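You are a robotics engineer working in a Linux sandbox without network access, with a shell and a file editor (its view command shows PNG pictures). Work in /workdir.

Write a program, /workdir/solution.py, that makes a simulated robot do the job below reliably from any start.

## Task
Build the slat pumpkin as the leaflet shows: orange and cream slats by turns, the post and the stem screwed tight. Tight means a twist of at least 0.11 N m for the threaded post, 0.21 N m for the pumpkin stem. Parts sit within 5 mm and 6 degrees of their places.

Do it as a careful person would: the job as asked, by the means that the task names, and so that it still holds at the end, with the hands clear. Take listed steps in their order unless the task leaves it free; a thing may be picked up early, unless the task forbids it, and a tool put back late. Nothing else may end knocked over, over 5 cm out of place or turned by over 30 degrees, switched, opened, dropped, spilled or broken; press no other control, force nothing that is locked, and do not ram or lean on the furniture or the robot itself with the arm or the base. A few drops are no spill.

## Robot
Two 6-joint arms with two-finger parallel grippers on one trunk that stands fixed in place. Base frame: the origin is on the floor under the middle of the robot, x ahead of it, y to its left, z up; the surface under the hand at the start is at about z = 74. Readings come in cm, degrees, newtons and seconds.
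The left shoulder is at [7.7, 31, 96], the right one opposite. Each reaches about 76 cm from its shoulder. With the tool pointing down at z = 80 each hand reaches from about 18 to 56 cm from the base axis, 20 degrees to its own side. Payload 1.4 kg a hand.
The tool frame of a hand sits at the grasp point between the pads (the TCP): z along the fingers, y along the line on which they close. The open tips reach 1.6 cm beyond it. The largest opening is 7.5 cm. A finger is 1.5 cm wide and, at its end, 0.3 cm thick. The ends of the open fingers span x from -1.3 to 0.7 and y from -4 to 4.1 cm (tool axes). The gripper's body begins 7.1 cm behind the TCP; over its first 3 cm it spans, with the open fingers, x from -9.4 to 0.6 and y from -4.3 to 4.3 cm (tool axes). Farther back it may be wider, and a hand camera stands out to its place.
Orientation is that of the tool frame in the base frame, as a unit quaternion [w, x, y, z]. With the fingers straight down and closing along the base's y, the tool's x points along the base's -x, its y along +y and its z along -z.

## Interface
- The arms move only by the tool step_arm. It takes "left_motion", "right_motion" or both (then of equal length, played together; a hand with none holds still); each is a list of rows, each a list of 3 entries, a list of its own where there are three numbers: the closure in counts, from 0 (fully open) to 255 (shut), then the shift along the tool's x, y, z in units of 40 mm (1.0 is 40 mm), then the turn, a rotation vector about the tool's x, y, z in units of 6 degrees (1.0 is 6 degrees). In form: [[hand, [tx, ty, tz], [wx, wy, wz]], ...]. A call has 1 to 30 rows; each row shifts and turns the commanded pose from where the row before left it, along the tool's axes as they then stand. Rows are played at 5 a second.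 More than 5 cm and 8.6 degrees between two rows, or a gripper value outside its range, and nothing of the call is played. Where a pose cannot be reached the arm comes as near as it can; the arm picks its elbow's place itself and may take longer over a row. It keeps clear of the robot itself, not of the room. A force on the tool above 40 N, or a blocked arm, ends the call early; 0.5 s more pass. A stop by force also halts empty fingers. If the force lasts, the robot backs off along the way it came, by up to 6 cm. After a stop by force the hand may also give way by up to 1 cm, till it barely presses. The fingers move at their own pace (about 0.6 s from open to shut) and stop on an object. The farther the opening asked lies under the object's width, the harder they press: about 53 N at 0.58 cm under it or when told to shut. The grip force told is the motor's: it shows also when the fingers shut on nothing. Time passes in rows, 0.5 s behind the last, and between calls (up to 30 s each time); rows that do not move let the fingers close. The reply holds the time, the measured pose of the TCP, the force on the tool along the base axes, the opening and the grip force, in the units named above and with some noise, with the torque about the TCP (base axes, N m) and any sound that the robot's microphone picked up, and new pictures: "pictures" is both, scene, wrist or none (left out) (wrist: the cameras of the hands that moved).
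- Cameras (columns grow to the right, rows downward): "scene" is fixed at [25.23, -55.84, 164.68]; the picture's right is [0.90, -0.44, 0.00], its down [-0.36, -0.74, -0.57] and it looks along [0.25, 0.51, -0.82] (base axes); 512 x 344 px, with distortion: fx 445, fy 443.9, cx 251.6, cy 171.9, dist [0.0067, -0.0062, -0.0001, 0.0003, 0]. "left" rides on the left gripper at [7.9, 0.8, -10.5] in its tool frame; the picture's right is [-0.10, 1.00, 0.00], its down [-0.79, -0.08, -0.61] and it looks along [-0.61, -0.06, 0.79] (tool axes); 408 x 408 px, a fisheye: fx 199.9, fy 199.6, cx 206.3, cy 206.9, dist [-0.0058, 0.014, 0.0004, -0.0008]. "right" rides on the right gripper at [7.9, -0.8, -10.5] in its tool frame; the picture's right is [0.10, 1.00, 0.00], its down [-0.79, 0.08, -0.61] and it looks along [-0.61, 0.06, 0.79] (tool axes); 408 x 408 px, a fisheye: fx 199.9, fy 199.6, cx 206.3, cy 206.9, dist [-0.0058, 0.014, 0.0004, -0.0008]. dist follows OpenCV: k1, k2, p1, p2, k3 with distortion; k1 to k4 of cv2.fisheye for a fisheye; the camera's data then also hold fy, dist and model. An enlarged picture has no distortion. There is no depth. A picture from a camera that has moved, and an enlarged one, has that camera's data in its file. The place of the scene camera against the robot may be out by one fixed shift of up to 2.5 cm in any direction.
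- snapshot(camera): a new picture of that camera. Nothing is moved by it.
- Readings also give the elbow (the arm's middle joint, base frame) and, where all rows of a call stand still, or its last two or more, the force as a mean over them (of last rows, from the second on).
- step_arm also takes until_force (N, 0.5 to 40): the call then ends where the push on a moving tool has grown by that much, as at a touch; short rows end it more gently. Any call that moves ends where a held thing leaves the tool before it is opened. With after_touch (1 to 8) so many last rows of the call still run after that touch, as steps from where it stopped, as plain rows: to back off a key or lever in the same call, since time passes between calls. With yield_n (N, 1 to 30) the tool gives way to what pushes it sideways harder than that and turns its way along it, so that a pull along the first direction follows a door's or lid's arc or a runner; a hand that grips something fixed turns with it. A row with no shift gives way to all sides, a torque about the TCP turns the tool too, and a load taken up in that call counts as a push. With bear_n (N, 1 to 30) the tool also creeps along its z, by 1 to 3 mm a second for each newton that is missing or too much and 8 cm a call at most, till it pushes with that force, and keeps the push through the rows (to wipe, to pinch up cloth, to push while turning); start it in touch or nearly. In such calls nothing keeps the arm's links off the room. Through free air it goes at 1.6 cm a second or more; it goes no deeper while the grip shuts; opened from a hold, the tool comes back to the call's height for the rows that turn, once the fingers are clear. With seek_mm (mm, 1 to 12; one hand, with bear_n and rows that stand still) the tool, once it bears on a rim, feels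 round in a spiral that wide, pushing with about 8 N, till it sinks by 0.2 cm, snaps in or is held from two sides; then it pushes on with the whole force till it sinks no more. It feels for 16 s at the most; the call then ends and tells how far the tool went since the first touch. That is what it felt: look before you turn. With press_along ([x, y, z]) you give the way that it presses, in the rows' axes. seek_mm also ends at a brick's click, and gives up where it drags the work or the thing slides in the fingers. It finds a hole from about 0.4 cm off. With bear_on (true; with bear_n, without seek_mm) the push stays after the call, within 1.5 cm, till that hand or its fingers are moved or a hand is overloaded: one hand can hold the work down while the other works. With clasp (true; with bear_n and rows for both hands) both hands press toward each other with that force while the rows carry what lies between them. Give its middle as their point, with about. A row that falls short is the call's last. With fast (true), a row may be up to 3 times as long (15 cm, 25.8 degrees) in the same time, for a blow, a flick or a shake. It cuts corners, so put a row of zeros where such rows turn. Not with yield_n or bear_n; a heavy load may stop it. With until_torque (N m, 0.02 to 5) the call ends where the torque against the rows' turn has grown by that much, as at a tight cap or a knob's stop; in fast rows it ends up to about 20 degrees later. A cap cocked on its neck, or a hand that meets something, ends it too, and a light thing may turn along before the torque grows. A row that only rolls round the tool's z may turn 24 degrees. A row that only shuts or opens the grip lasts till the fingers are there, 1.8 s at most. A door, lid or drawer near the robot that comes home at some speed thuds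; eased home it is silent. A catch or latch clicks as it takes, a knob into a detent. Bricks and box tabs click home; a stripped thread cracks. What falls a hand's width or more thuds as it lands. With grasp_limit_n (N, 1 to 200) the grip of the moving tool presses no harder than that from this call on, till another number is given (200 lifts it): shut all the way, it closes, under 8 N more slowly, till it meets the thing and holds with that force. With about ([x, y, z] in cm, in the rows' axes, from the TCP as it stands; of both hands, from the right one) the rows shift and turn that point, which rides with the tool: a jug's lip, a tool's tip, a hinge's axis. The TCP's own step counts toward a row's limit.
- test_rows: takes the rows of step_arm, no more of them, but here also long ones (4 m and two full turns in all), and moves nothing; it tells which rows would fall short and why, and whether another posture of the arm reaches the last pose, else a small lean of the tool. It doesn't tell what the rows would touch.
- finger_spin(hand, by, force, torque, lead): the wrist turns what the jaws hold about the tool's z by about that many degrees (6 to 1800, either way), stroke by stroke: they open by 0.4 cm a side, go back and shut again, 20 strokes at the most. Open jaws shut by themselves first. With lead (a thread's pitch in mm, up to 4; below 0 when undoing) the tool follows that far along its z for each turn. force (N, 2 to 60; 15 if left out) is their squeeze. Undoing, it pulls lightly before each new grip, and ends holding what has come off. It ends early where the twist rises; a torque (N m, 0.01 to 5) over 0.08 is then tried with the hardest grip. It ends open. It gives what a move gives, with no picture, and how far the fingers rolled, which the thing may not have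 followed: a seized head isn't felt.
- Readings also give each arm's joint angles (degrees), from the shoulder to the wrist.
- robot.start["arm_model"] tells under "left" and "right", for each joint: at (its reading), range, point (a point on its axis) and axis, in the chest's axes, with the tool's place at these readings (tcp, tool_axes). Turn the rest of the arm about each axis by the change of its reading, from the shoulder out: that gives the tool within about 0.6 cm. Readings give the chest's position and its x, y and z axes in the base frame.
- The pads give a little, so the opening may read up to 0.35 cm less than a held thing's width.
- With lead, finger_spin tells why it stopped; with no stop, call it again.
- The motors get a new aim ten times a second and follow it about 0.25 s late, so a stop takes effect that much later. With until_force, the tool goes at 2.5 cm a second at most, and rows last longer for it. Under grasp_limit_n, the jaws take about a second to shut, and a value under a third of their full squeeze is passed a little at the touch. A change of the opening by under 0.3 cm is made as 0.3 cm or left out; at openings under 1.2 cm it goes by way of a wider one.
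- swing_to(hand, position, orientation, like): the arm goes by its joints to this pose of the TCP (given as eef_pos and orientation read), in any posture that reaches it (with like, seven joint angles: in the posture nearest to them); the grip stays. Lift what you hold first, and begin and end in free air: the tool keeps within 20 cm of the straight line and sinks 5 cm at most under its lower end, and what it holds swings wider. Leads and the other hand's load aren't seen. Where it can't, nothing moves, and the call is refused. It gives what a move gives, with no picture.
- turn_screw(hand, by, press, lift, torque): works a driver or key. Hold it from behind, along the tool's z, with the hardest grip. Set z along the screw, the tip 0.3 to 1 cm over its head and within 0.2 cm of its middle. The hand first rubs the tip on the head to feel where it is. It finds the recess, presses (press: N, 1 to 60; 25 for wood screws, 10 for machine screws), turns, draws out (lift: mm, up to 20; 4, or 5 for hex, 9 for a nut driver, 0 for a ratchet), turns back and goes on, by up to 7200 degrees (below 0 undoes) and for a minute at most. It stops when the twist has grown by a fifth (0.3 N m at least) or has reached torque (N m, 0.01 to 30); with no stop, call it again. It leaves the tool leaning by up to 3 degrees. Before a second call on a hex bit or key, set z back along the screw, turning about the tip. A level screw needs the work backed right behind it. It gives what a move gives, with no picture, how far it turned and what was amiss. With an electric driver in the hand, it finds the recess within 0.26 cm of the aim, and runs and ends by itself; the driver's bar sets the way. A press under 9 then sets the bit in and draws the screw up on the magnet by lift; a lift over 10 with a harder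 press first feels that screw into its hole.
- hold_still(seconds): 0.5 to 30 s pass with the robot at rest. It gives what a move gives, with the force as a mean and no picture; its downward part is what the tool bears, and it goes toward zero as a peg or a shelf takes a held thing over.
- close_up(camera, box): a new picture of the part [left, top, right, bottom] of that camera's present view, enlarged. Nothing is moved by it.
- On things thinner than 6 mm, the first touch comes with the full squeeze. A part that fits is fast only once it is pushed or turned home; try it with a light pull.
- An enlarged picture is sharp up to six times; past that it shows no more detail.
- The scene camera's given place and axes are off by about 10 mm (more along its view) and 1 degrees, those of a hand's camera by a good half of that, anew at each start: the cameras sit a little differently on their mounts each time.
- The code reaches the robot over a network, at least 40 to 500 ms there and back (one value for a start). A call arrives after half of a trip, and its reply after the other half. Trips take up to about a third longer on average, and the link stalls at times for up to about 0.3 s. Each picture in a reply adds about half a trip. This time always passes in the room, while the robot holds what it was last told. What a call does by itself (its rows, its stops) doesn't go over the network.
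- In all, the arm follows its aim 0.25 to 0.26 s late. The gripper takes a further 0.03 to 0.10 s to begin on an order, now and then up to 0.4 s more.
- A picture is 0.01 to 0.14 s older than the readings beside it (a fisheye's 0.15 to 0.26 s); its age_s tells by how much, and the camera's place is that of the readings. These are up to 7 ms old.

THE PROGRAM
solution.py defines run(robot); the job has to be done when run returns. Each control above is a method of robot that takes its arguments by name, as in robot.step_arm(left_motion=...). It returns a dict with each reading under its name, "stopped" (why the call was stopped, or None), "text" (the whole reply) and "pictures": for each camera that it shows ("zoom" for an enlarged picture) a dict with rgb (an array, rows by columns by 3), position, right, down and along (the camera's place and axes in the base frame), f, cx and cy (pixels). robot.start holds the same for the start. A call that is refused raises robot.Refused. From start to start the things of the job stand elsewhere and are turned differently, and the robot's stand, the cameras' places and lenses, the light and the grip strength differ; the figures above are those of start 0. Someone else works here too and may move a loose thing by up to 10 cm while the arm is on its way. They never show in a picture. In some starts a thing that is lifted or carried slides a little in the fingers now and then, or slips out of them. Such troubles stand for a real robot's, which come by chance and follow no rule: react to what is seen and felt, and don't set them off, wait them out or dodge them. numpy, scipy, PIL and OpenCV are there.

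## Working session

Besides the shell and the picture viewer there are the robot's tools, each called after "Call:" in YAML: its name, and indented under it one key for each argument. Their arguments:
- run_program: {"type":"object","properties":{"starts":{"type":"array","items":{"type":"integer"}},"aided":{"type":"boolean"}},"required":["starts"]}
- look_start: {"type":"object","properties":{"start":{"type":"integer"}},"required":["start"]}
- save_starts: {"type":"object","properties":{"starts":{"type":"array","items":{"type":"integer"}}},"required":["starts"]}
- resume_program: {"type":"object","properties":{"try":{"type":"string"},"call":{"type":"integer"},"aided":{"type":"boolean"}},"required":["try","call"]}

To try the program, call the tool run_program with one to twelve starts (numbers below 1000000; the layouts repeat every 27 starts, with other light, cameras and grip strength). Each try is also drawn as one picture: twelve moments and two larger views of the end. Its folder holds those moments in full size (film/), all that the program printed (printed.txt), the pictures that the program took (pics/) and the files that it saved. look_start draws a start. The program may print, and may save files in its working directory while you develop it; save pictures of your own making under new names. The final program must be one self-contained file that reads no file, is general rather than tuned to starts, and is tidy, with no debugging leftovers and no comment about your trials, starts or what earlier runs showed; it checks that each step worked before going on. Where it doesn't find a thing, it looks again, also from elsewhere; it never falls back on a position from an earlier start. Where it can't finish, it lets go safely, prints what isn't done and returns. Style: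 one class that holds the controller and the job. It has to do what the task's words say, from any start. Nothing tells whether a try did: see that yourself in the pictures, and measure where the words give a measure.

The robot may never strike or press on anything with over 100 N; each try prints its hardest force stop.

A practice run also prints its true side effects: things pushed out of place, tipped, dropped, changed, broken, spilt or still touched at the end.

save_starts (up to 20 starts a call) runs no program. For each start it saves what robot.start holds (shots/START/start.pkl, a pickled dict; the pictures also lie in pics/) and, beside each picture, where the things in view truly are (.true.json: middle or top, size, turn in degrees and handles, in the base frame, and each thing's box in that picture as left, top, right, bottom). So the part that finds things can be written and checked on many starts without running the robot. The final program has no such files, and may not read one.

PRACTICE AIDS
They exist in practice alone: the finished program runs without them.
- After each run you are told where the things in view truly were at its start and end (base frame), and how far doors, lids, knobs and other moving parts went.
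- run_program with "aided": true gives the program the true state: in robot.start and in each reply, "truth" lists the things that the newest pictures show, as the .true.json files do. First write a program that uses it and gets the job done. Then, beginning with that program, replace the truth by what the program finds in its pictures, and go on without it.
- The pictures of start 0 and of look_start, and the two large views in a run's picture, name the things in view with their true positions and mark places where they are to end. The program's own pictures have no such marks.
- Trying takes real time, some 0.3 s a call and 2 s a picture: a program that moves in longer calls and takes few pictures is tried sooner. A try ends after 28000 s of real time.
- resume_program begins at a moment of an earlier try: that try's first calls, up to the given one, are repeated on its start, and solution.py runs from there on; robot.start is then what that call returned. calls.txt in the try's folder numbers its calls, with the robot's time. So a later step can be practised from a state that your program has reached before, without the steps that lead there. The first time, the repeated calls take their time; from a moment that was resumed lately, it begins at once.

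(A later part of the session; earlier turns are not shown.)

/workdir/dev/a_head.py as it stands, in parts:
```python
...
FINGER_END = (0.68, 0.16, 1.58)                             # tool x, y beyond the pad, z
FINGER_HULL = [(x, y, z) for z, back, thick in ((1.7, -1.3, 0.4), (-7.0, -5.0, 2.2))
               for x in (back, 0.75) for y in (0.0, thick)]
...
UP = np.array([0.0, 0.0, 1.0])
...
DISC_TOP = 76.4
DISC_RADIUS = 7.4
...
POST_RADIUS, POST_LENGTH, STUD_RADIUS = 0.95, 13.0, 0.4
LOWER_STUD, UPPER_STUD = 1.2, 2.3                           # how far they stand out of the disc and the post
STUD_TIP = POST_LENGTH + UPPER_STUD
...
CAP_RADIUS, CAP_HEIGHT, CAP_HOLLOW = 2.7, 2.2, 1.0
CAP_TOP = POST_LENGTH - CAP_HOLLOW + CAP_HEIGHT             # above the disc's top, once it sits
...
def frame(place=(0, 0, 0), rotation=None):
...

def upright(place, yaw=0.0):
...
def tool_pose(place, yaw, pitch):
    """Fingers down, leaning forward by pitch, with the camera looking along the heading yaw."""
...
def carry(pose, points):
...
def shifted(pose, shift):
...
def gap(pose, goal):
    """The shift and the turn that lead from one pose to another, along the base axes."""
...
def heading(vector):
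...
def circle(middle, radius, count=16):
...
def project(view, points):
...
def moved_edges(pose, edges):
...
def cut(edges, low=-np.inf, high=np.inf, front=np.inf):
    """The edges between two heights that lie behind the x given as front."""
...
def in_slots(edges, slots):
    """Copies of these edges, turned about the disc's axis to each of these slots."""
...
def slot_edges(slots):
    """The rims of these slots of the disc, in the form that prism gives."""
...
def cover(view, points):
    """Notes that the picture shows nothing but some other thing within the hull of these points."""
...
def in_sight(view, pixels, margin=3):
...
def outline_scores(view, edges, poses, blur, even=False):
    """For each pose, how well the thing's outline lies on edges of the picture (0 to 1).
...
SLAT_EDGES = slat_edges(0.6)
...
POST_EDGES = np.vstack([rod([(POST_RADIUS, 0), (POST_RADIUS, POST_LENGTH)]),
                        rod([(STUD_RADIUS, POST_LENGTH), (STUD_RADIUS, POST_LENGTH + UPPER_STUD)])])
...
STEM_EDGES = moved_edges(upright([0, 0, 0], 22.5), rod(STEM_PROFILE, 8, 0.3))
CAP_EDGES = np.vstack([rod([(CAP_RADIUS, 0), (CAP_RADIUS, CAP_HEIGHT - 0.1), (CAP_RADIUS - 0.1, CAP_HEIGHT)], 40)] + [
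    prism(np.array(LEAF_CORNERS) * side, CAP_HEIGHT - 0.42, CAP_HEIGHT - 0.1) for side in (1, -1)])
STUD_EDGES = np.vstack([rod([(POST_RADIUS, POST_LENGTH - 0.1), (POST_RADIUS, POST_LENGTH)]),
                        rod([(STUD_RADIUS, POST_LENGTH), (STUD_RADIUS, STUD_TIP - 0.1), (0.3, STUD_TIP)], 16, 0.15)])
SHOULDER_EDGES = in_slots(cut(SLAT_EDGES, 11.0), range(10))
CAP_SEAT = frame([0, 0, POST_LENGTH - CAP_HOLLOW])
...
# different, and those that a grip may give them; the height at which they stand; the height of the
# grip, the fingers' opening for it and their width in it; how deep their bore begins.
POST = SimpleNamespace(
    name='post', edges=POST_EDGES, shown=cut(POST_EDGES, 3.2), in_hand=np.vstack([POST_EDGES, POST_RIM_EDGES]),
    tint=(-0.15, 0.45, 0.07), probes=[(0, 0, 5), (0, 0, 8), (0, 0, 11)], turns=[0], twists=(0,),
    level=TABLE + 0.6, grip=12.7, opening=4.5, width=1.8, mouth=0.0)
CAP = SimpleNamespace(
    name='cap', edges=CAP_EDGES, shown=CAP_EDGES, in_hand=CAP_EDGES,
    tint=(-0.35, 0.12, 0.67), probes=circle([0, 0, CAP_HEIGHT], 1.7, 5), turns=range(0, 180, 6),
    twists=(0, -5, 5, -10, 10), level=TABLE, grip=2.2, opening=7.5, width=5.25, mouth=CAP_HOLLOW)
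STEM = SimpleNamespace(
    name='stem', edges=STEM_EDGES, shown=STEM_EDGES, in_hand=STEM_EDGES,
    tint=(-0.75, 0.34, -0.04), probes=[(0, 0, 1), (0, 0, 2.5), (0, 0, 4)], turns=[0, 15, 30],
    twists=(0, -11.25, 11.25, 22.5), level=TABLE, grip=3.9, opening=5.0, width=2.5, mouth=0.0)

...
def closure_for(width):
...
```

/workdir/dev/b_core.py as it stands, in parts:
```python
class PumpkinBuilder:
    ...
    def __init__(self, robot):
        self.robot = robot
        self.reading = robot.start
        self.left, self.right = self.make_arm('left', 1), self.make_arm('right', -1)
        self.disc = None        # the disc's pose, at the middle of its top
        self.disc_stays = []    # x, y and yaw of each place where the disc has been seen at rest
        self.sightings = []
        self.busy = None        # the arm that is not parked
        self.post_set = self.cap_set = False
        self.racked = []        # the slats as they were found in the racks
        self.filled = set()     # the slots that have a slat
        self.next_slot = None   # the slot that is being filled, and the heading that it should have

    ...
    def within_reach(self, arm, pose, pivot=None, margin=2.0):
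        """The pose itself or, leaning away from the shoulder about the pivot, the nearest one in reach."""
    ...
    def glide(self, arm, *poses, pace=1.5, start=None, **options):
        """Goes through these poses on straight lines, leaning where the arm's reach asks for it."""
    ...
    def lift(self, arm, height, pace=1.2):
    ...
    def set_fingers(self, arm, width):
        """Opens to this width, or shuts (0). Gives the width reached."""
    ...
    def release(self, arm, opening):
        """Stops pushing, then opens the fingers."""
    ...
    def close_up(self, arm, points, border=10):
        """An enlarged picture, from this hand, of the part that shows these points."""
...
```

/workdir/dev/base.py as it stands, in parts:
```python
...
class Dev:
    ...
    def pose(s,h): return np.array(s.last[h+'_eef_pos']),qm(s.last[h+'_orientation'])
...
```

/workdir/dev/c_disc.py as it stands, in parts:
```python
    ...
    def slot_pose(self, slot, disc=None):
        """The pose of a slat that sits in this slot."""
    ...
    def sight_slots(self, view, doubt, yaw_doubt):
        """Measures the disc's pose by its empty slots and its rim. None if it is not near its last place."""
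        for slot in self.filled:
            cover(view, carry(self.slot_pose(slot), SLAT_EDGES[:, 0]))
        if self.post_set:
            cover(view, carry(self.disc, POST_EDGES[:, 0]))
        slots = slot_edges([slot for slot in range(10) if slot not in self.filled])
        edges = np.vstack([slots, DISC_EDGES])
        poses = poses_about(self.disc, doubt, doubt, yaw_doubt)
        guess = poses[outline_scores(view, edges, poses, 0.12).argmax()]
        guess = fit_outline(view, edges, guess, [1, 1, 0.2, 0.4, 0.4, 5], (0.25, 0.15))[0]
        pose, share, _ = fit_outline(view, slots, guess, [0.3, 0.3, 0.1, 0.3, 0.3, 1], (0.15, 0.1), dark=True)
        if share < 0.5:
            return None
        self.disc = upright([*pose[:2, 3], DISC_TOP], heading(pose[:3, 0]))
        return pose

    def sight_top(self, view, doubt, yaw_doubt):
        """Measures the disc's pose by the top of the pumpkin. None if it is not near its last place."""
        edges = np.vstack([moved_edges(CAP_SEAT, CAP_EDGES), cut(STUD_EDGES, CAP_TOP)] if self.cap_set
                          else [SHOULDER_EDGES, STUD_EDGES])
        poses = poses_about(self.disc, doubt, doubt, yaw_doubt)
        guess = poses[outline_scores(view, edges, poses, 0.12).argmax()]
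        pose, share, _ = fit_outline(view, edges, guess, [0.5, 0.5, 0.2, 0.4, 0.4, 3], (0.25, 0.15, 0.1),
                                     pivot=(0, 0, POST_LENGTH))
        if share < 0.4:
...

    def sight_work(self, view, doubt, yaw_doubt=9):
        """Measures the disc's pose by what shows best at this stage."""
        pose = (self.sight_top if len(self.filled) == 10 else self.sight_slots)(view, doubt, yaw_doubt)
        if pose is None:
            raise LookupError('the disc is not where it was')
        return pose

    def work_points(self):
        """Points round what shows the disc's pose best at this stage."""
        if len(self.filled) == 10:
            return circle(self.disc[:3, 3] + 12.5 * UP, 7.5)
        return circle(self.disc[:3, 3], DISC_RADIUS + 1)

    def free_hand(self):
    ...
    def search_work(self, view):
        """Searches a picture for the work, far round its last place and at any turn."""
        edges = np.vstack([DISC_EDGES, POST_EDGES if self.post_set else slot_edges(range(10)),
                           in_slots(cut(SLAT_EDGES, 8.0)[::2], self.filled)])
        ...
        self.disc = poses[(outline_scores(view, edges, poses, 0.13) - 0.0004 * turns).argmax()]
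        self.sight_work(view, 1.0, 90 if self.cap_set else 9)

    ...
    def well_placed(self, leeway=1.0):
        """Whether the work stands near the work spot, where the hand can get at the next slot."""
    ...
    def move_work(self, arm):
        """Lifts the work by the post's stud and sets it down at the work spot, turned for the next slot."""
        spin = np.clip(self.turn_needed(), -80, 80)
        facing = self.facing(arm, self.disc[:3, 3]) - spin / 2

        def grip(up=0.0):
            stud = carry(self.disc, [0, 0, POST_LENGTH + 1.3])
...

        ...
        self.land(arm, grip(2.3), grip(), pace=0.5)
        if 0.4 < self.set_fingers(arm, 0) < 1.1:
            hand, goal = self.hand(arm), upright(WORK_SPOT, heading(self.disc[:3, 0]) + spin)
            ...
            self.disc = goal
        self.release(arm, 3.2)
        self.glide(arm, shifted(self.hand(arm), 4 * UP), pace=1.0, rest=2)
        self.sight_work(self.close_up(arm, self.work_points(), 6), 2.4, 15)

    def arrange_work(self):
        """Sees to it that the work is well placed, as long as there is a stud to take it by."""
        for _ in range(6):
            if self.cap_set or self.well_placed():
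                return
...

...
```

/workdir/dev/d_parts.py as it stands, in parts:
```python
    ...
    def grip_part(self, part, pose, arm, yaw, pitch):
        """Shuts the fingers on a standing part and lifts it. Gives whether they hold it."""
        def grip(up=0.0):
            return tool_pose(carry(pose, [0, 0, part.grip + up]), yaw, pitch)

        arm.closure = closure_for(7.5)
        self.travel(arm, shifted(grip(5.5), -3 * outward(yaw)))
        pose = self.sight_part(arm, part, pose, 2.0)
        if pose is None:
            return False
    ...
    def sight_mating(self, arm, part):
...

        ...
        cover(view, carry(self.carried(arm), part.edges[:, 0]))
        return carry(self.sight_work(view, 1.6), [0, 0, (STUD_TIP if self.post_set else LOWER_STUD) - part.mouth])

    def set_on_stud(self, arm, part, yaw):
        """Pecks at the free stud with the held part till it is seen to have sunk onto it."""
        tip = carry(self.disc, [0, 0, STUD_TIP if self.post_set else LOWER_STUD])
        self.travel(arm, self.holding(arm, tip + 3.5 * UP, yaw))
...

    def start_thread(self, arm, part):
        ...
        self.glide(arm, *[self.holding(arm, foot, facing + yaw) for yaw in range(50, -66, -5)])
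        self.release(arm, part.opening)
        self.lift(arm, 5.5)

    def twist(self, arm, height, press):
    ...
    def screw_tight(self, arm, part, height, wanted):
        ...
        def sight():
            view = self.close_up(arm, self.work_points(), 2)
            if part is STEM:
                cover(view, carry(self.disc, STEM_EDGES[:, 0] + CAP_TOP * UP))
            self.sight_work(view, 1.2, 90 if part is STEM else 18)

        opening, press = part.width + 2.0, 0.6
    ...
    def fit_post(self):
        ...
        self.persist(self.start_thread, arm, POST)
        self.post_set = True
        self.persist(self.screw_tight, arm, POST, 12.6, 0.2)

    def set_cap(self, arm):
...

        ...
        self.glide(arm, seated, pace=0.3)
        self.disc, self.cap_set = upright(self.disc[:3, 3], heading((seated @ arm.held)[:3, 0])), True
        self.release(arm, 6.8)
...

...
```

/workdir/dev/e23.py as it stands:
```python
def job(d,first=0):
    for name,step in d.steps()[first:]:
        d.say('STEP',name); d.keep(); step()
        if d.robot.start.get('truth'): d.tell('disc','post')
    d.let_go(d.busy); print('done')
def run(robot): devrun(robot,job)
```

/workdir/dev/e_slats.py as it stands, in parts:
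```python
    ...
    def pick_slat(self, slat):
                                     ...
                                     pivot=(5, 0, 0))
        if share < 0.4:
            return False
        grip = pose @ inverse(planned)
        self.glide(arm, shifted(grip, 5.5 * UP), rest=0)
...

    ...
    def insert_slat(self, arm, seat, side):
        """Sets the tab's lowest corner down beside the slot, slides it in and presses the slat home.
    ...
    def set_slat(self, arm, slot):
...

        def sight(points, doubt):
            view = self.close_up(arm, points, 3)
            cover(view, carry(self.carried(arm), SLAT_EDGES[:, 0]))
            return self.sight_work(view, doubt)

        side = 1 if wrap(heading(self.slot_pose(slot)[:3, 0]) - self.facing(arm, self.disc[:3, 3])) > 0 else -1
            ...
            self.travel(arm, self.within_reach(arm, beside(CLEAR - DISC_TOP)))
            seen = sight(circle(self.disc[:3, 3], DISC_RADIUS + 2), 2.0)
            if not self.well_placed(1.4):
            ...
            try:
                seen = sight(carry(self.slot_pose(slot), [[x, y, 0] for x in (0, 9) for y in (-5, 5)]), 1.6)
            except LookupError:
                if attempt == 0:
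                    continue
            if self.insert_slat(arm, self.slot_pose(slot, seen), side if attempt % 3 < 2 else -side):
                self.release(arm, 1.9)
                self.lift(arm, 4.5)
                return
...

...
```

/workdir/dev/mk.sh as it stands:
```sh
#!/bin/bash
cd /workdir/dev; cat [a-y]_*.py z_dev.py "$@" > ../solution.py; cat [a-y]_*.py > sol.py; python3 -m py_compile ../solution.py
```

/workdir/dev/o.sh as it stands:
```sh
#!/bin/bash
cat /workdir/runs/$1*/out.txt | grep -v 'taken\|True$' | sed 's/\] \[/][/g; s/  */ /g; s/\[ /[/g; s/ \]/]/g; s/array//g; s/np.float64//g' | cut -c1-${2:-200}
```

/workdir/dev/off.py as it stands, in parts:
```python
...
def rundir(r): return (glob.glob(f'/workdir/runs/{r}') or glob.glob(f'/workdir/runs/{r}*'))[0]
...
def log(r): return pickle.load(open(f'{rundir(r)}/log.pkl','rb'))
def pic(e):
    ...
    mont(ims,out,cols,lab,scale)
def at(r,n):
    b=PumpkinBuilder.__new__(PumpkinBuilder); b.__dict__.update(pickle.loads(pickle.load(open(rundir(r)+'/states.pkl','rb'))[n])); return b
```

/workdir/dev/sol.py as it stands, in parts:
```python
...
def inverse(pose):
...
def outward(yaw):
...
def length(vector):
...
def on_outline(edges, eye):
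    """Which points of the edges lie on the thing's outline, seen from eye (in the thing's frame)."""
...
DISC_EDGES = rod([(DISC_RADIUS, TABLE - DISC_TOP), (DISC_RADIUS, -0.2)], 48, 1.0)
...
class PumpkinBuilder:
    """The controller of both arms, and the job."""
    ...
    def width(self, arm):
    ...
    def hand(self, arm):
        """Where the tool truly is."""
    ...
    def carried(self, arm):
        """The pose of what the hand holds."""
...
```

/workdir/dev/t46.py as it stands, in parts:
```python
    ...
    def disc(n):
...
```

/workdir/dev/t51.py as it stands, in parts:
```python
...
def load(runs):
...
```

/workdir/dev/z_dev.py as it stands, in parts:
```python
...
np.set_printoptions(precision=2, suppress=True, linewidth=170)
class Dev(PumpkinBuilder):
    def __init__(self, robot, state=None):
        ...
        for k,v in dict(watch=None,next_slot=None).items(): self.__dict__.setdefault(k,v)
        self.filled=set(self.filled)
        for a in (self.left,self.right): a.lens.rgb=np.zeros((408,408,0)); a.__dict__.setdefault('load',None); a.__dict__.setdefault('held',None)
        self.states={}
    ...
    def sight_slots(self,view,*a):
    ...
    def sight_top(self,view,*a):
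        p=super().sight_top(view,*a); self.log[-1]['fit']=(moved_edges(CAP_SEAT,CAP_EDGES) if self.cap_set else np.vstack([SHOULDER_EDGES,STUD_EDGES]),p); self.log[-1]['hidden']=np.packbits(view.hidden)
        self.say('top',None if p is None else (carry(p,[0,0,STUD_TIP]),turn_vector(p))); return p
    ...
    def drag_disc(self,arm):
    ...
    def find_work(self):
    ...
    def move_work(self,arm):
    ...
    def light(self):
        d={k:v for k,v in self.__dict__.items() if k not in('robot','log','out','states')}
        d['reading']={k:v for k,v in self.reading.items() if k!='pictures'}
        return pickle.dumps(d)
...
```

View /workdir/m1.png

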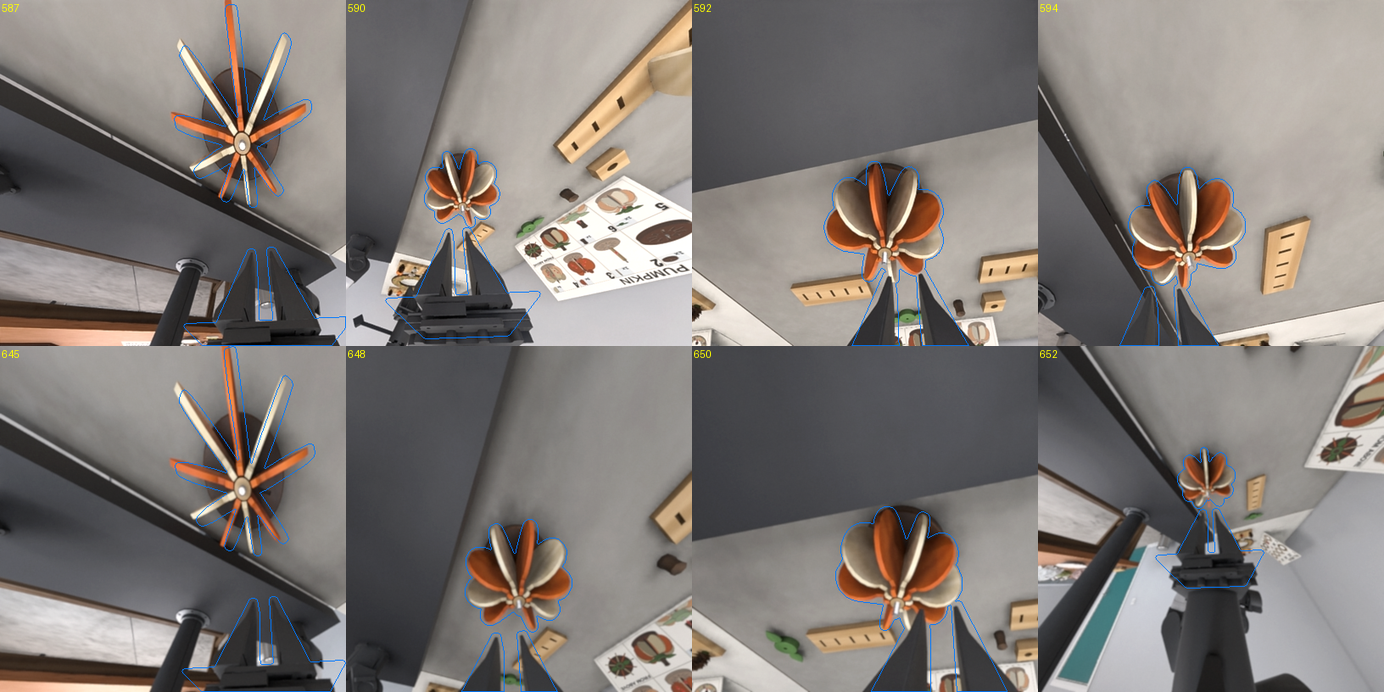

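```bash
cd /workdir/dev; python3 - <<'EOF'
def sub(f,a,b):
    s=open(f).read(); assert s.count(a)==1,(f,a,s.count(a)); open(f,'w').write(s.replace(a,b))
sub('c_disc.py',"else [SHOULDER_EDGES, STUD_EDGES])","else [in_slots(SHOULDER_EDGES, self.filled), STUD_EDGES])")
sub('a_head.py',"SHOULDER_EDGES = in_slots(cut(SLAT_EDGES, 11.0), range(10))","SHOULDER_EDGES = cut(SLAT_EDGES, 11.0)")
sub('z_dev.py',"np.vstack([SHOULDER_EDGES,STUD_EDGES])","np.vstack([in_slots(SHOULDER_EDGES,self.filled),STUD_EDGES])")
EOF
./mk.sh e23.py; cat > t65.py <<'EOF'
# top sighting against slot sighting
from off import *
import time
rng=np.random.default_rng(0)
for r in sys.argv[1:]:
    S=pickle.load(open(rundir(r)+'/states.pkl','rb'))
    for e in log(r):
        if e['control']=='close_up' and isinstance(e.get('fit',(0,))[0],str) and e['n']>250:
            b=PumpkinBuilder.__new__(PumpkinBuilder); b.__dict__.update(pickle.loads(S[e['n']])); arm=getattr(b,e['kw']['camera']); v=pic(e)
            if len(b.filled)<3 or arm.load is not None and v.pose[2,3]<105: continue
            for side in (1,-1): cover(v,carry(b.hand(arm),[[x,side*(b.width(arm)/2+y),z] for x,y,z in FINGER_HULL]))
            if arm.load is not None: cover(v,carry(b.carried(arm),SLAT_EDGES[:,0]))
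            ref=e['fit'][1]; d0=b.disc if ref is None else upright([*ref[:2,3],DISC_TOP],heading(ref[:3,0]))
            b.disc=upright(d0[:3,3]+[*rng.uniform(-1.2,1.2,2),0],heading(d0[:3,0])+rng.uniform(-6,6)); t=time.time()
            p=b.sight_top(v,2.0,9)
            E=np.vstack([in_slots(SHOULDER_EDGES,b.filled),STUD_EDGES]); vis=in_sight(v,project(v,carry(d0,E[:,0]))).mean()
            print(r[9:],e['n'],len(b.filled),'held' if arm.load is not None else 'free','z%.0f vis %.2f'%(v.pose[2,3],vis),None if p is None else (gap(d0,b.disc)[[0,1,5]],round(outline_scores(v,E,[p],0.12)[0],2)),'noslots' if ref is None else '')
EOF
python3 t65.py 035_start7 035_start16 | sed 's/array//; s/np.float64//; s/  */ /g'
```

```text
7 388 3 free z110 vis 1.00 (([-0.01, 0.02, 0.19]), (0.8)) 
7 401 3 held z110 vis 0.84 (([ 0.03, -0.08, -0.01]), (0.89)) 
7 426 4 free z109 vis 0.97 (([-0.02, -0.06, -0.15]), (0.88)) 
7 438 4 held z112 vis 0.91 (([ 0.07, -0.02, -0.36]), (0.8)) 
7 459 5 free z110 vis 1.00 (([ 0.03, -0.07, -0.19]), (0.87)) 
7 463 5 free z105 vis 0.41 (([-0.05, -0.05, 0.48]), (0.96)) 
7 474 5 free z105 vis 0.69 (([ 0.01, -0.04, 0.34]), (0.86)) 
7 487 5 held z111 vis 0.86 (([-0.01, 0.02, -0.31]), (0.91)) 
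7 506 5 held z111 vis 0.19 (([ 0.48, -0.24, -1.42]), (0.35)) 
7 529 6 free z110 vis 0.99 (([-0.02, 0.04, -0.12]), (0.86)) 
7 541 6 held z110 vis 0.88 (([ 0. , -0.07, -0.24]), (0.86)) 
7 566 7 free z110 vis 0.99 (([-0.01, -0.05, -0.21]), (0.85)) 
7 578 7 held z112 vis 0.92 (([ 0.04, -0.08, -0.15]), (0.87)) 
7 607 8 free z110 vis 1.00 (([ 0.03, -0.07, -0.15]), (0.87)) 
7 620 8 held z112 vis 0.91 (([ 0.13, 0.13, -0.11]), (0.89)) 
7 645 9 free z110 vis 1.00 (([-0.17, 0.8 , -2.41]), (0.83)) noslots
7 648 9 free z113 vis 1.00 (([-0.06, 0.84, -2.15]), (0.69)) noslots
7 650 9 free z113 vis 0.96 (([ 0.15, 0.76, -2.17]), (0.67)) noslots
7 652 9 free z112 vis 1.00 (([-0.4 , 0.77, -2.18]), (0.59)) noslots
16 341 3 free z110 vis 1.00 (([-0.02, 0. , 0.47]), (0.85)) 
16 354 3 held z109 vis 0.04 (([0.51, 1.77, 4.07]), (0.15)) 
16 379 4 free z109 vis 0.97 (([-0.01, -0.06, -0. ]), (0.87)) 
16 391 4 held z111 vis 0.90 (([ 0.07, -0.09, -0.01]), (0.88)) 
16 415 5 free z110 vis 1.00 (([ 0. , -0.12, 0.06]), (0.87)) 
16 419 5 free z104 vis 0.43 (([ 0.01, -0.06, -0.12]), (0.65)) 
16 430 5 free z105 vis 0.74 (([-0.02, -0.04, 0.26]), (0.86)) 
16 443 5 held z110 vis 0.80 (([ 0.02, 0.03, -0.08]), (0.87)) 
16 472 6 free z109 vis 0.98 (([ 0.02, 0.06, -0.07]), (0.81)) 
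16 484 6 held z110 vis 0.89 (([ 0.01, -0.09, 0.07]), (0.87)) 
16 507 7 free z109 vis 0.98 (([-0.01, -0.08, -0.07]), (0.84)) 
16 519 7 held z111 vis 0.90 (([ 0.07, -0.11, -0.44]), (0.86)) 
16 543 8 free z110 vis 1.00 (([ 0.07, -0.05, -0.05]), (0.87)) 
16 556 8 held z112 vis 0.91 (([ 0.08, 0.1 , -0.37]), (0.87)) 
16 580 9 free z111 vis 1.00 (([ 0.07, 0.16, -0.07]), (0.87)) 
16 592 9 held z111 vis 0.72 (([ 0.02, 0.1 , -0.05]), (0.63)) 
```

```bash
cd /workdir/dev; cat > t66.py <<'EOF'
# jumps of things in truth (moves by someone else) 
from off import *
for r in sys.argv[1:]:
    last={}; out=[]
    for e in log(r):
        for t in e['reply'].get('truth') or []:
            if any(k in t['name'] for k in ('disc','cap','stem','post')):
                p=np.array(t['centre']); q=last.get(t['name'])
                if q is not None and 3<length(p-q[1])<11 and abs(p[2]-q[1][2])<0.15 and p[2]<85: out.append(f"{t['name'][-4:]} {q[0]}-{e['n']} {q[1][:2]}>{p[:2]}")
                last[t['name']]=(e['n'],p)
    print(r,out)
EOF
python3 t66.py $(cd /workdir/runs; ls -d 03[0135]_*); grep -c "FINDWORK\|PULL" /workdir/runs/03[35]*/out.txt
```

```text
030_start2 []
030_start5 [' cap 583-584 [ 64.  -18.7]>[ 65.  -26.7]']
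030_start8 ['disc 21-22 [42.5 11.7]>[36.6 13.8]']
031_start1 []
031_start12 []
031_start16 []
031_start19 []
031_start3 []
031_start6 ['disc 23-24 [43.   1.2]>[33.3  0.2]']
033_start12 [' cap 637-638 [63.2 -3.1]>[59. -5.]']
033_start16 []
033_start17 ['disc 19-20 [57.7  5.8]>[60.8  6.8]', ' cap 701-702 [ 63.3 -22.3]>[ 58.4 -22.8]']
033_start26 ['disc 342-343 [28.6  0.5]>[24.4 -7. ]', 'post 342-343 [28.6  0.5]>[24.4 -7. ]']
033_start3 []
033_start6 [' cap 695-696 [ 71.7 -34.7]>[ 66.9 -34.7]']
035_start16 [' cap 626-627 [65.4 -4. ]>[61.5 -5.7]']
035_start26 []
035_start3 []
035_start4 []
035_start7 []
035_start9 []
/workdir/runs/033_start12/out.txt:1
/workdir/runs/033_start16/out.txt:0
/workdir/runs/033_start17/out.txt:1
/workdir/runs/033_start26/out.txt:1
/workdir/runs/033_start3/out.txt:0
/workdir/runs/033_start6/out.txt:1
/workdir/runs/035_start16/out.txt:1
/workdir/runs/035_start26/out.txt:2
/workdir/runs/035_start3/out.txt:1
/workdir/runs/035_start4/out.txt:0
/workdir/runs/035_start7/out.txt:2
/workdir/runs/035_start9/out.txt:0
```

```bash
cd /workdir/dev; python3 - <<'EOF'
def sub(f,a,b,n=1):
    s=open(f).read(); assert s.count(a)==n,(f,a,s.count(a)); open(f,'w').write(s.replace(a,b))
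sub('c_disc.py',"""        edges = np.vstack([moved_edges(CAP_SEAT, CAP_EDGES), cut(STUD_EDGES, CAP_TOP)] if self.cap_set
                          else [in_slots(SHOULDER_EDGES, self.filled), STUD_EDGES])
        poses""","""        edges = np.vstack([in_slots(SHOULDER_EDGES, self.filled), STUD_EDGES])
        if self.top is CAP:
            edges = np.vstack([moved_edges(CAP_SEAT, CAP_EDGES), cut(STUD_EDGES, CAP_TOP)])
        elif self.top is STEM:
            edges = moved_edges(CAP_SEAT, CAP_EDGES)
            cover(view, carry(self.disc, STEM_EDGES[:, 0] + CAP_TOP * UP))
        poses""")
sub('c_disc.py',"""        if share < 0.4:
            return None
        self.disc = upright([*carry""","""        if share < 0.4 or outline_scores(view, edges, [pose], 0.12)[0] < 0.42:
            return None
        self.disc = upright([*carry""")
sub('c_disc.py',"""        pose = (self.sight_top if len(self.filled) == 10 else self.sight_slots)(view, doubt, yaw_doubt)
        if pose is None:
            raise LookupError('the disc is not where it was')
        return pose
""","""        pose = self.sight_top(view, doubt, yaw_doubt) if len(self.filled) > 3 else None
        if pose is None and len(self.filled) < 10:
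            pose = self.sight_slots(view, doubt, yaw_doubt)
        if pose is None:
            raise LookupError('the disc is not where it was')
        return pose
""")
sub('c_disc.py',"""        if len(self.filled) == 10:
            return circle(self.disc[:3, 3] + 12.5 * UP, 7.5)
        return circle(self.disc[:3, 3], DISC_RADIUS + 1)
""","""        top, rim = circle(self.disc[:3, 3] + 12.5 * UP, 7.5), circle(self.disc[:3, 3], DISC_RADIUS + 1)
        return rim if len(self.filled) <= 3 else top if len(self.filled) == 10 else np.vstack([top, rim])
""")
sub('c_disc.py',"""        if self.post_set:
            cover(view""","""        if self.top is POST:
            cover(view""")
sub('c_disc.py',"POST_EDGES if self.post_set else slot_edges(range(10))","slot_edges(range(10)) if self.top is None else POST_EDGES")
sub('c_disc.py',"self.sight_work(view, 1.0, 90 if self.cap_set else 9)","self.sight_work(view, 1.0, 90 if self.top is CAP or self.top is STEM else 9)")
sub('c_disc.py',"""Lifts the work by the post's stud and sets""","""Lifts the work by its top and sets""")
sub('c_disc.py',"""        def grip(up=0.0):
            stud = carry(self.disc, [0, 0, POST_LENGTH + 1.3])
            lean = self.within_reach(arm, tool_pose(stud + 3 * UP, facing, 6))[:3, :3]
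            return frame(stud + up * UP, lean) @ frame([0, 0, -0.7])

        arm.closure = closure_for(3.2)
""","""        height, width = self.top.handle

        def grip(up=0.0):
            end = carry(self.disc, [0, 0, height])
            lean = self.within_reach(arm, tool_pose(end + 4 * UP, facing, 6))[:3, :3]
            return frame(end + up * UP, lean) @ frame([0, 0, -FINGER_END[2]])

        arm.closure = closure_for(width + 2.4)
""")
sub('c_disc.py',"""spin / 2

        height""","""spin / 2
        height""")
sub('c_disc.py',"if 0.4 < self.set_fingers(arm, 0) < 1.1:","if abs(self.set_fingers(arm, 0) - width) < 0.4:")
sub('c_disc.py',"self.release(arm, 3.2)\n        self.glide(arm, shifted(self.hand(arm), 4 * UP)","self.release(arm, width + 2.4)\n        self.glide(arm, shifted(self.hand(arm), 4 * UP)")
sub('c_disc.py',"""Sees to it that the work is well placed, as long as there is a stud to take it by.""","""Sees to it that the work is well placed.""")
sub('c_disc.py',"if self.cap_set or self.well_placed():","if self.well_placed():")
sub('c_disc.py',"""                if self.post_set:
                    self.move_work(arm)
                else:
                    self.drag_disc(arm)
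                    self.find_work()
""","""                if self.top is None:
                    self.drag_disc(arm)
                    self.find_work()
                else:
                    self.move_work(arm)
""")
sub('b_core.py',"        self.post_set = self.cap_set = False\n","        self.top = None         # the last part that has been set on the disc's axis\n")
sub('d_parts.py',"(STUD_TIP if self.post_set else LOWER_STUD) - part.mouth","part.stud - part.mouth")
sub('d_parts.py',"[0, 0, STUD_TIP if self.post_set else LOWER_STUD]","[0, 0, part.stud]")
sub('d_parts.py',"""        self.release(arm, part.opening)
        self.lift(arm, 5.5)
""","""        self.top = part
        self.release(arm, part.opening)
        self.lift(arm, 5.5)
""")
sub('d_parts.py',"        self.post_set = True\n","")
sub('d_parts.py',"""            view = self.close_up(arm, self.work_points(), 2)
            if part is STEM:
                cover(view, carry(self.disc, STEM_EDGES[:, 0] + CAP_TOP * UP))
            self.sight_work(view, 1.2, 90 if part is STEM else 18)
""","""            self.sight_work(self.close_up(arm, self.work_points(), 2), 1.2, 90 if part is STEM else 18)
""")
sub('d_parts.py',"self.disc, self.cap_set = upright(self.disc[:3, 3], heading((seated @ arm.held)[:3, 0])), True","self.disc, self.top = upright(self.disc[:3, 3], heading((seated @ arm.held)[:3, 0])), CAP")
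sub('a_head.py',"width=1.8, mouth=0.0)","width=1.8, mouth=0.0, stud=LOWER_STUD,\n    handle=(POST_LENGTH + 0.4, 0.75))")
sub('a_head.py',"width=5.25, mouth=CAP_HOLLOW)","width=5.25, mouth=CAP_HOLLOW, stud=STUD_TIP,\n    handle=(CAP_TOP + 0.15, 0.75))")
sub('a_head.py',"width=2.5, mouth=0.0)","width=2.5, mouth=0.0, stud=STUD_TIP,\n    handle=(CAP_TOP + 2.5, 2.6))")
sub('a_head.py',"""how deep their bore begins.
""","""how deep their bore begins; the height of
# their stud's tip over the disc; the height and width at which to lift the work once they are on.
""")
sub('e_slats.py',"""        def sight(points, doubt):
            view = self.close_up(arm, points, 3)
            cover(view, carry(self.carried(arm), SLAT_EDGES[:, 0]))
            return self.sight_work(view, doubt)
""","""        def look(points):
            view = self.close_up(arm, points, 4)
            cover(view, carry(self.carried(arm), SLAT_EDGES[:, 0]))
            return view
""")
sub('e_slats.py',"seen = sight(circle(self.disc[:3, 3], DISC_RADIUS + 2), 2.0)","from_above = self.sight_work(look(self.work_points()), 2.0)")
sub('e_slats.py',"""            try:
                seen = sight(carry(self.slot_pose(slot), [[x, y, 0] for x in (0, 9) for y in (-5, 5)]), 1.6)
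            except LookupError:
                if attempt == 0:
                    continue
            if self.insert_slat(arm, self.slot_pose(slot, seen), side if attempt % 3 < 2 else -side):
""","""            around = carry(self.slot_pose(slot), [[x, y, 0] for x in (0, 9) for y in (-5, 5)])
            seen = self.sight_slots(look(around), 1.6, 9)
            if seen is None and attempt == 0:
                continue
            seat = self.slot_pose(slot, from_above if seen is None else seen)
            if self.insert_slat(arm, seat, side if attempt % 3 < 2 else -side):
""")
sub('z_dev.py',"moved_edges(CAP_SEAT,CAP_EDGES) if self.cap_set else","moved_edges(CAP_SEAT,CAP_EDGES) if self.top is not POST else")
sub('z_dev.py',"""        self.filled=set(self.filled)
""","""        self.filled=set(self.filled); fix_top(self)
""")
sub('z_dev.py',"class Dev(","""def fix_top(b):
    if 'top' not in b.__dict__: b.top=CAP if b.cap_set else POST if b.post_set else None
    elif b.top is not None: b.top={'post':POST,'cap':CAP,'stem':STEM}[b.top.name]
class Dev(""")
sub('z_dev.py',"""        d['reading']=""","""        if self.top is not None: d['top']=SimpleNamespace(name=self.top.name)
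        d['reading']=""")
sub('off.py',"""def at(r,n):
    b=PumpkinBuilder.__new__(PumpkinBuilder); b.__dict__.update(pickle.loads(pickle.load(open(rundir(r)+'/states.pkl','rb'))[n])); return b""","""_S={}
def at(r,n):
    if r not in _S: _S[r]=pickle.load(open(rundir(r)+'/states.pkl','rb'))
    b=PumpkinBuilder.__new__(PumpkinBuilder); b.__dict__.update(pickle.loads(_S[r][n]))
    if 'top' not in b.__dict__: b.top=CAP if b.cap_set else POST if b.post_set else None
    elif b.top is not None: b.top={'post':POST,'cap':CAP,'stem':STEM}[b.top.name]
    return b""")
EOF
grep -n "post_set\|cap_set" [a-y]_*.py; ./mk.sh e23.py; cat > t67.py <<'EOF'
# scores of the accepted top sightings
from off import *
for r in sys.argv[1:]:
    o=[]; stem=False
    for e in log(r):
        if e['control']=='close_up' and 'hidden' in e and not isinstance(e['fit'][0],str) and e['fit'][1] is not None:
            v=pic(e); v.hidden=np.unpackbits(e['hidden'])[:v.hidden.size].reshape(v.hidden.shape)
            o.append(outline_scores(v,e['fit'][0],[e['fit'][1]],0.12)[0])
    print(r,np.array(o))
EOF
python3 t67.py 035_start{16,3,4,9} 033_start{6,12,17} 030_start{2,5,8}
```

```text
035_start16 [0.86 0.75 0.72 0.9  0.78 0.82 0.81 0.79 0.78 0.81 0.83 0.79 0.81 0.83 0.85 0.86 0.87 0.87 0.78 0.8 ]
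035_start3 [0.87 0.8  0.81 0.9  0.81 0.62 0.76 0.79 0.87 0.83 0.85 0.82 0.85 0.82 0.82 0.8  0.84 0.82]
035_start4 [0.88 0.81 0.83 0.92 0.78 0.79 0.77 0.77 0.77 0.75 0.79 0.79 0.81 0.81 0.82 0.82 0.8  0.79 0.79]
035_start9 [0.84 0.76 0.78 0.87 0.82 0.82 0.82 0.82 0.8  0.85 0.74 0.73 0.71 0.73 0.71 0.72 0.74 0.79 0.79 0.83]
033_start6 [0.88 0.76 0.75 0.9  0.8  0.74 0.75 0.75 0.84 0.8  0.79 0.8  0.79 0.8  0.82 0.81 0.84 0.8 ]
033_start12 [0.82 0.7  0.74 0.91 0.79 0.76 0.73 0.77 0.76 0.75 0.75 0.76 0.84 0.8  0.79 0.78 0.8  0.8  0.81 0.8  0.81 0.84 0.83]
033_start17 [0.86 0.88 0.88 0.81 0.79 0.79 0.84 0.83 0.82 0.77 0.83 0.84 0.84 0.85 0.83 0.87 0.87 0.81 0.82 0.78]
030_start2 [0.83 0.92 0.81 0.76 0.76 0.78 0.79 0.76 0.76 0.74 0.79 0.77 0.82 0.84 0.79 0.8 ]
030_start5 [0.71 0.88 0.79 0.79 0.83 0.82 0.8  0.77 0.79 0.82 0.83 0.83 0.81 0.83 0.84 0.81]
030_start8 [0.72 0.88 0.79 0.78 0.76 0.83 0.79 0.8  0.79 0.81 0.78 0.81 0.84 0.83 0.82]
```

```bash
cd /workdir/dev; cat > t68.py <<'EOF'
# false acceptance with a displaced work
from off import *
rng=np.random.default_rng(0); tot=0
for r in sys.argv[1:]:
    for e in log(r):
        if e['control']=='close_up' and 'hidden' in e and rng.random()<0.45:
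            b=at(r,e['n']); arm=getattr(b,e['kw']['camera']); v=pic(e)
            if e['fit'][1] is None: continue
            if arm.load is not None and len(arm.load)==len(SLAT_EDGES) and v.pose[2,3]<105: continue
            for side in (1,-1): cover(v,carry(b.hand(arm),[[x,side*(b.width(arm)/2+y),z] for x,y,z in FINGER_HULL]))
            if arm.load is not None: cover(v,carry(b.carried(arm),arm.load[:,0]))
            d0=b.disc; b.disc=upright(d0[:3,3]+rng.uniform(3.5,7)*outward(rng.uniform(0,360)),heading(d0[:3,0])+rng.uniform(-15,15)); tot+=1
            try: p=b.sight_work(v,2.0,9)
            except LookupError: continue
            g=gap(d0,b.disc)[[0,1,5]]
            if length(g[:2])>0.5:
                E=np.vstack([in_slots(SHOULDER_EDGES,b.filled),STUD_EDGES]) if b.top is POST else moved_edges(CAP_SEAT,CAP_EDGES)
                S=slot_edges([s for s in range(10) if s not in b.filled])
                print(r,e['n'],len(b.filled),b.top and b.top.name,g,'top',outline_scores(v,E,[p],0.12).round(2),'slots',outline_scores(v,np.vstack([S,DISC_EDGES]),[p],0.12).round(2),in_sight(v,project(v,carry(p,S[:,0]))).sum() if len(S) else 0)
print(tot)
EOF
time python3 t68.py 035_start{16,3,4,9}
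```

```text
035_start9 314 2 post [ 2.78  6.75 -6.43] top [0.05] slots [0.17] 61
035_start9 598 9 post [-6.44 -2.66 -7.14] top [0.01] slots [0.04] 11
96
real	1m11.929s
user	1m22.452s
sys	0m3.858s
```

```bash
cd /workdir/dev; cat > t67.py <<'EOF'
# scores of the accepted slot sightings
from off import *
for r in sys.argv[1:]:
    o=[]; none=[]
    for e in log(r):
        if e['control']=='close_up' and 'hidden' in e and isinstance(e['fit'][0],str):
            if e['fit'][1] is None: none.append(e['n']); continue
            b=at(r,e['n']); v=pic(e); v.hidden=np.unpackbits(e['hidden'])[:v.hidden.size].reshape(v.hidden.shape)
            S=slot_edges([s for s in range(10) if s not in b.filled]); p=e['fit'][1]; E=np.vstack([S,DISC_EDGES])
            O=E[on_outline(E,carry(inverse(p),v.pose[:3,3]))]; vis=in_sight(v,project(v,carry(p,O[:,0]))).mean()
            s=outline_scores(v,E,[p],0.12)[0]
            o.append((round(float(s),2),round(float(vis),2),e['n'],len(b.filled)))
    print(r,sorted(o)[:7],none)
EOF
python3 t67.py 035_start{16,3,4,9,26,7} 033_start{6,12,17}
```

```text
035_start16 [(0.42, 0.29, 487, 6), (0.49, 0.39, 446, 5), (0.53, 0.35, 522, 7), (0.53, 0.41, 354, 3), (0.54, 0.7, 415, 5), (0.56, 0.61, 472, 6), (0.59, 0.73, 543, 8)] []
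035_start3 [(0.54, 0.44, 655, 9), (0.57, 0.36, 549, 6), (0.62, 0.47, 622, 8), (0.64, 0.41, 509, 5), (0.66, 0.4, 586, 7), (0.66, 0.43, 286, 1), (0.68, 0.72, 619, 8)] []
035_start4 [(0.49, 0.31, 530, 6), (0.56, 0.68, 589, 8), (0.57, 0.57, 515, 6), (0.63, 0.73, 466, 5), (0.64, 0.44, 566, 7), (0.66, 0.85, 563, 7), (0.69, 0.66, 551, 7)] []
035_start9 [(0.38, 0.26, 491, 6), (0.49, 0.31, 524, 7), (0.51, 0.33, 452, 5), (0.68, 0.44, 601, 9), (0.7, 0.51, 598, 9), (0.72, 0.65, 476, 6), (0.72, 0.66, 586, 9)] []
035_start26 [(0.25, 0.22, 492, 6), (0.32, 0.22, 454, 5), (0.42, 0.3, 362, 3), (0.42, 0.3, 527, 7), (0.44, 0.32, 457, 5), (0.52, 0.41, 489, 6), (0.67, 0.81, 550, 8)] [587, 590, 592, 594]
035_start7 [(0.23, 0.22, 509, 5), (0.31, 0.22, 544, 6), (0.36, 0.22, 581, 7), (0.47, 0.3, 490, 5), (0.67, 0.74, 388, 3), (0.67, 0.78, 620, 8), (0.68, 0.4, 506, 5)] [645, 648, 650, 652]
033_start6 [(0.39, 0.27, 561, 6), (0.56, 0.34, 523, 5), (0.57, 0.31, 593, 7), (0.67, 0.74, 614, 8), (0.69, 0.65, 546, 6), (0.7, 0.62, 559, 6), (0.75, 0.46, 666, 9)] []
033_start12 [(0.5, 0.3, 498, 6), (0.5, 0.4, 462, 5), (0.61, 0.35, 530, 7), (0.62, 0.79, 362, 3), (0.64, 0.54, 483, 6), (0.64, 0.74, 431, 5), (0.66, 0.73, 551, 8)] []
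033_start17 [(0.4, 0.27, 568, 6), (0.48, 0.3, 599, 7), (0.51, 0.32, 547, 6), (0.51, 0.34, 485, 5), (0.59, 0.73, 454, 5), (0.6, 0.57, 532, 6), (0.61, 0.36, 511, 5)] []
```

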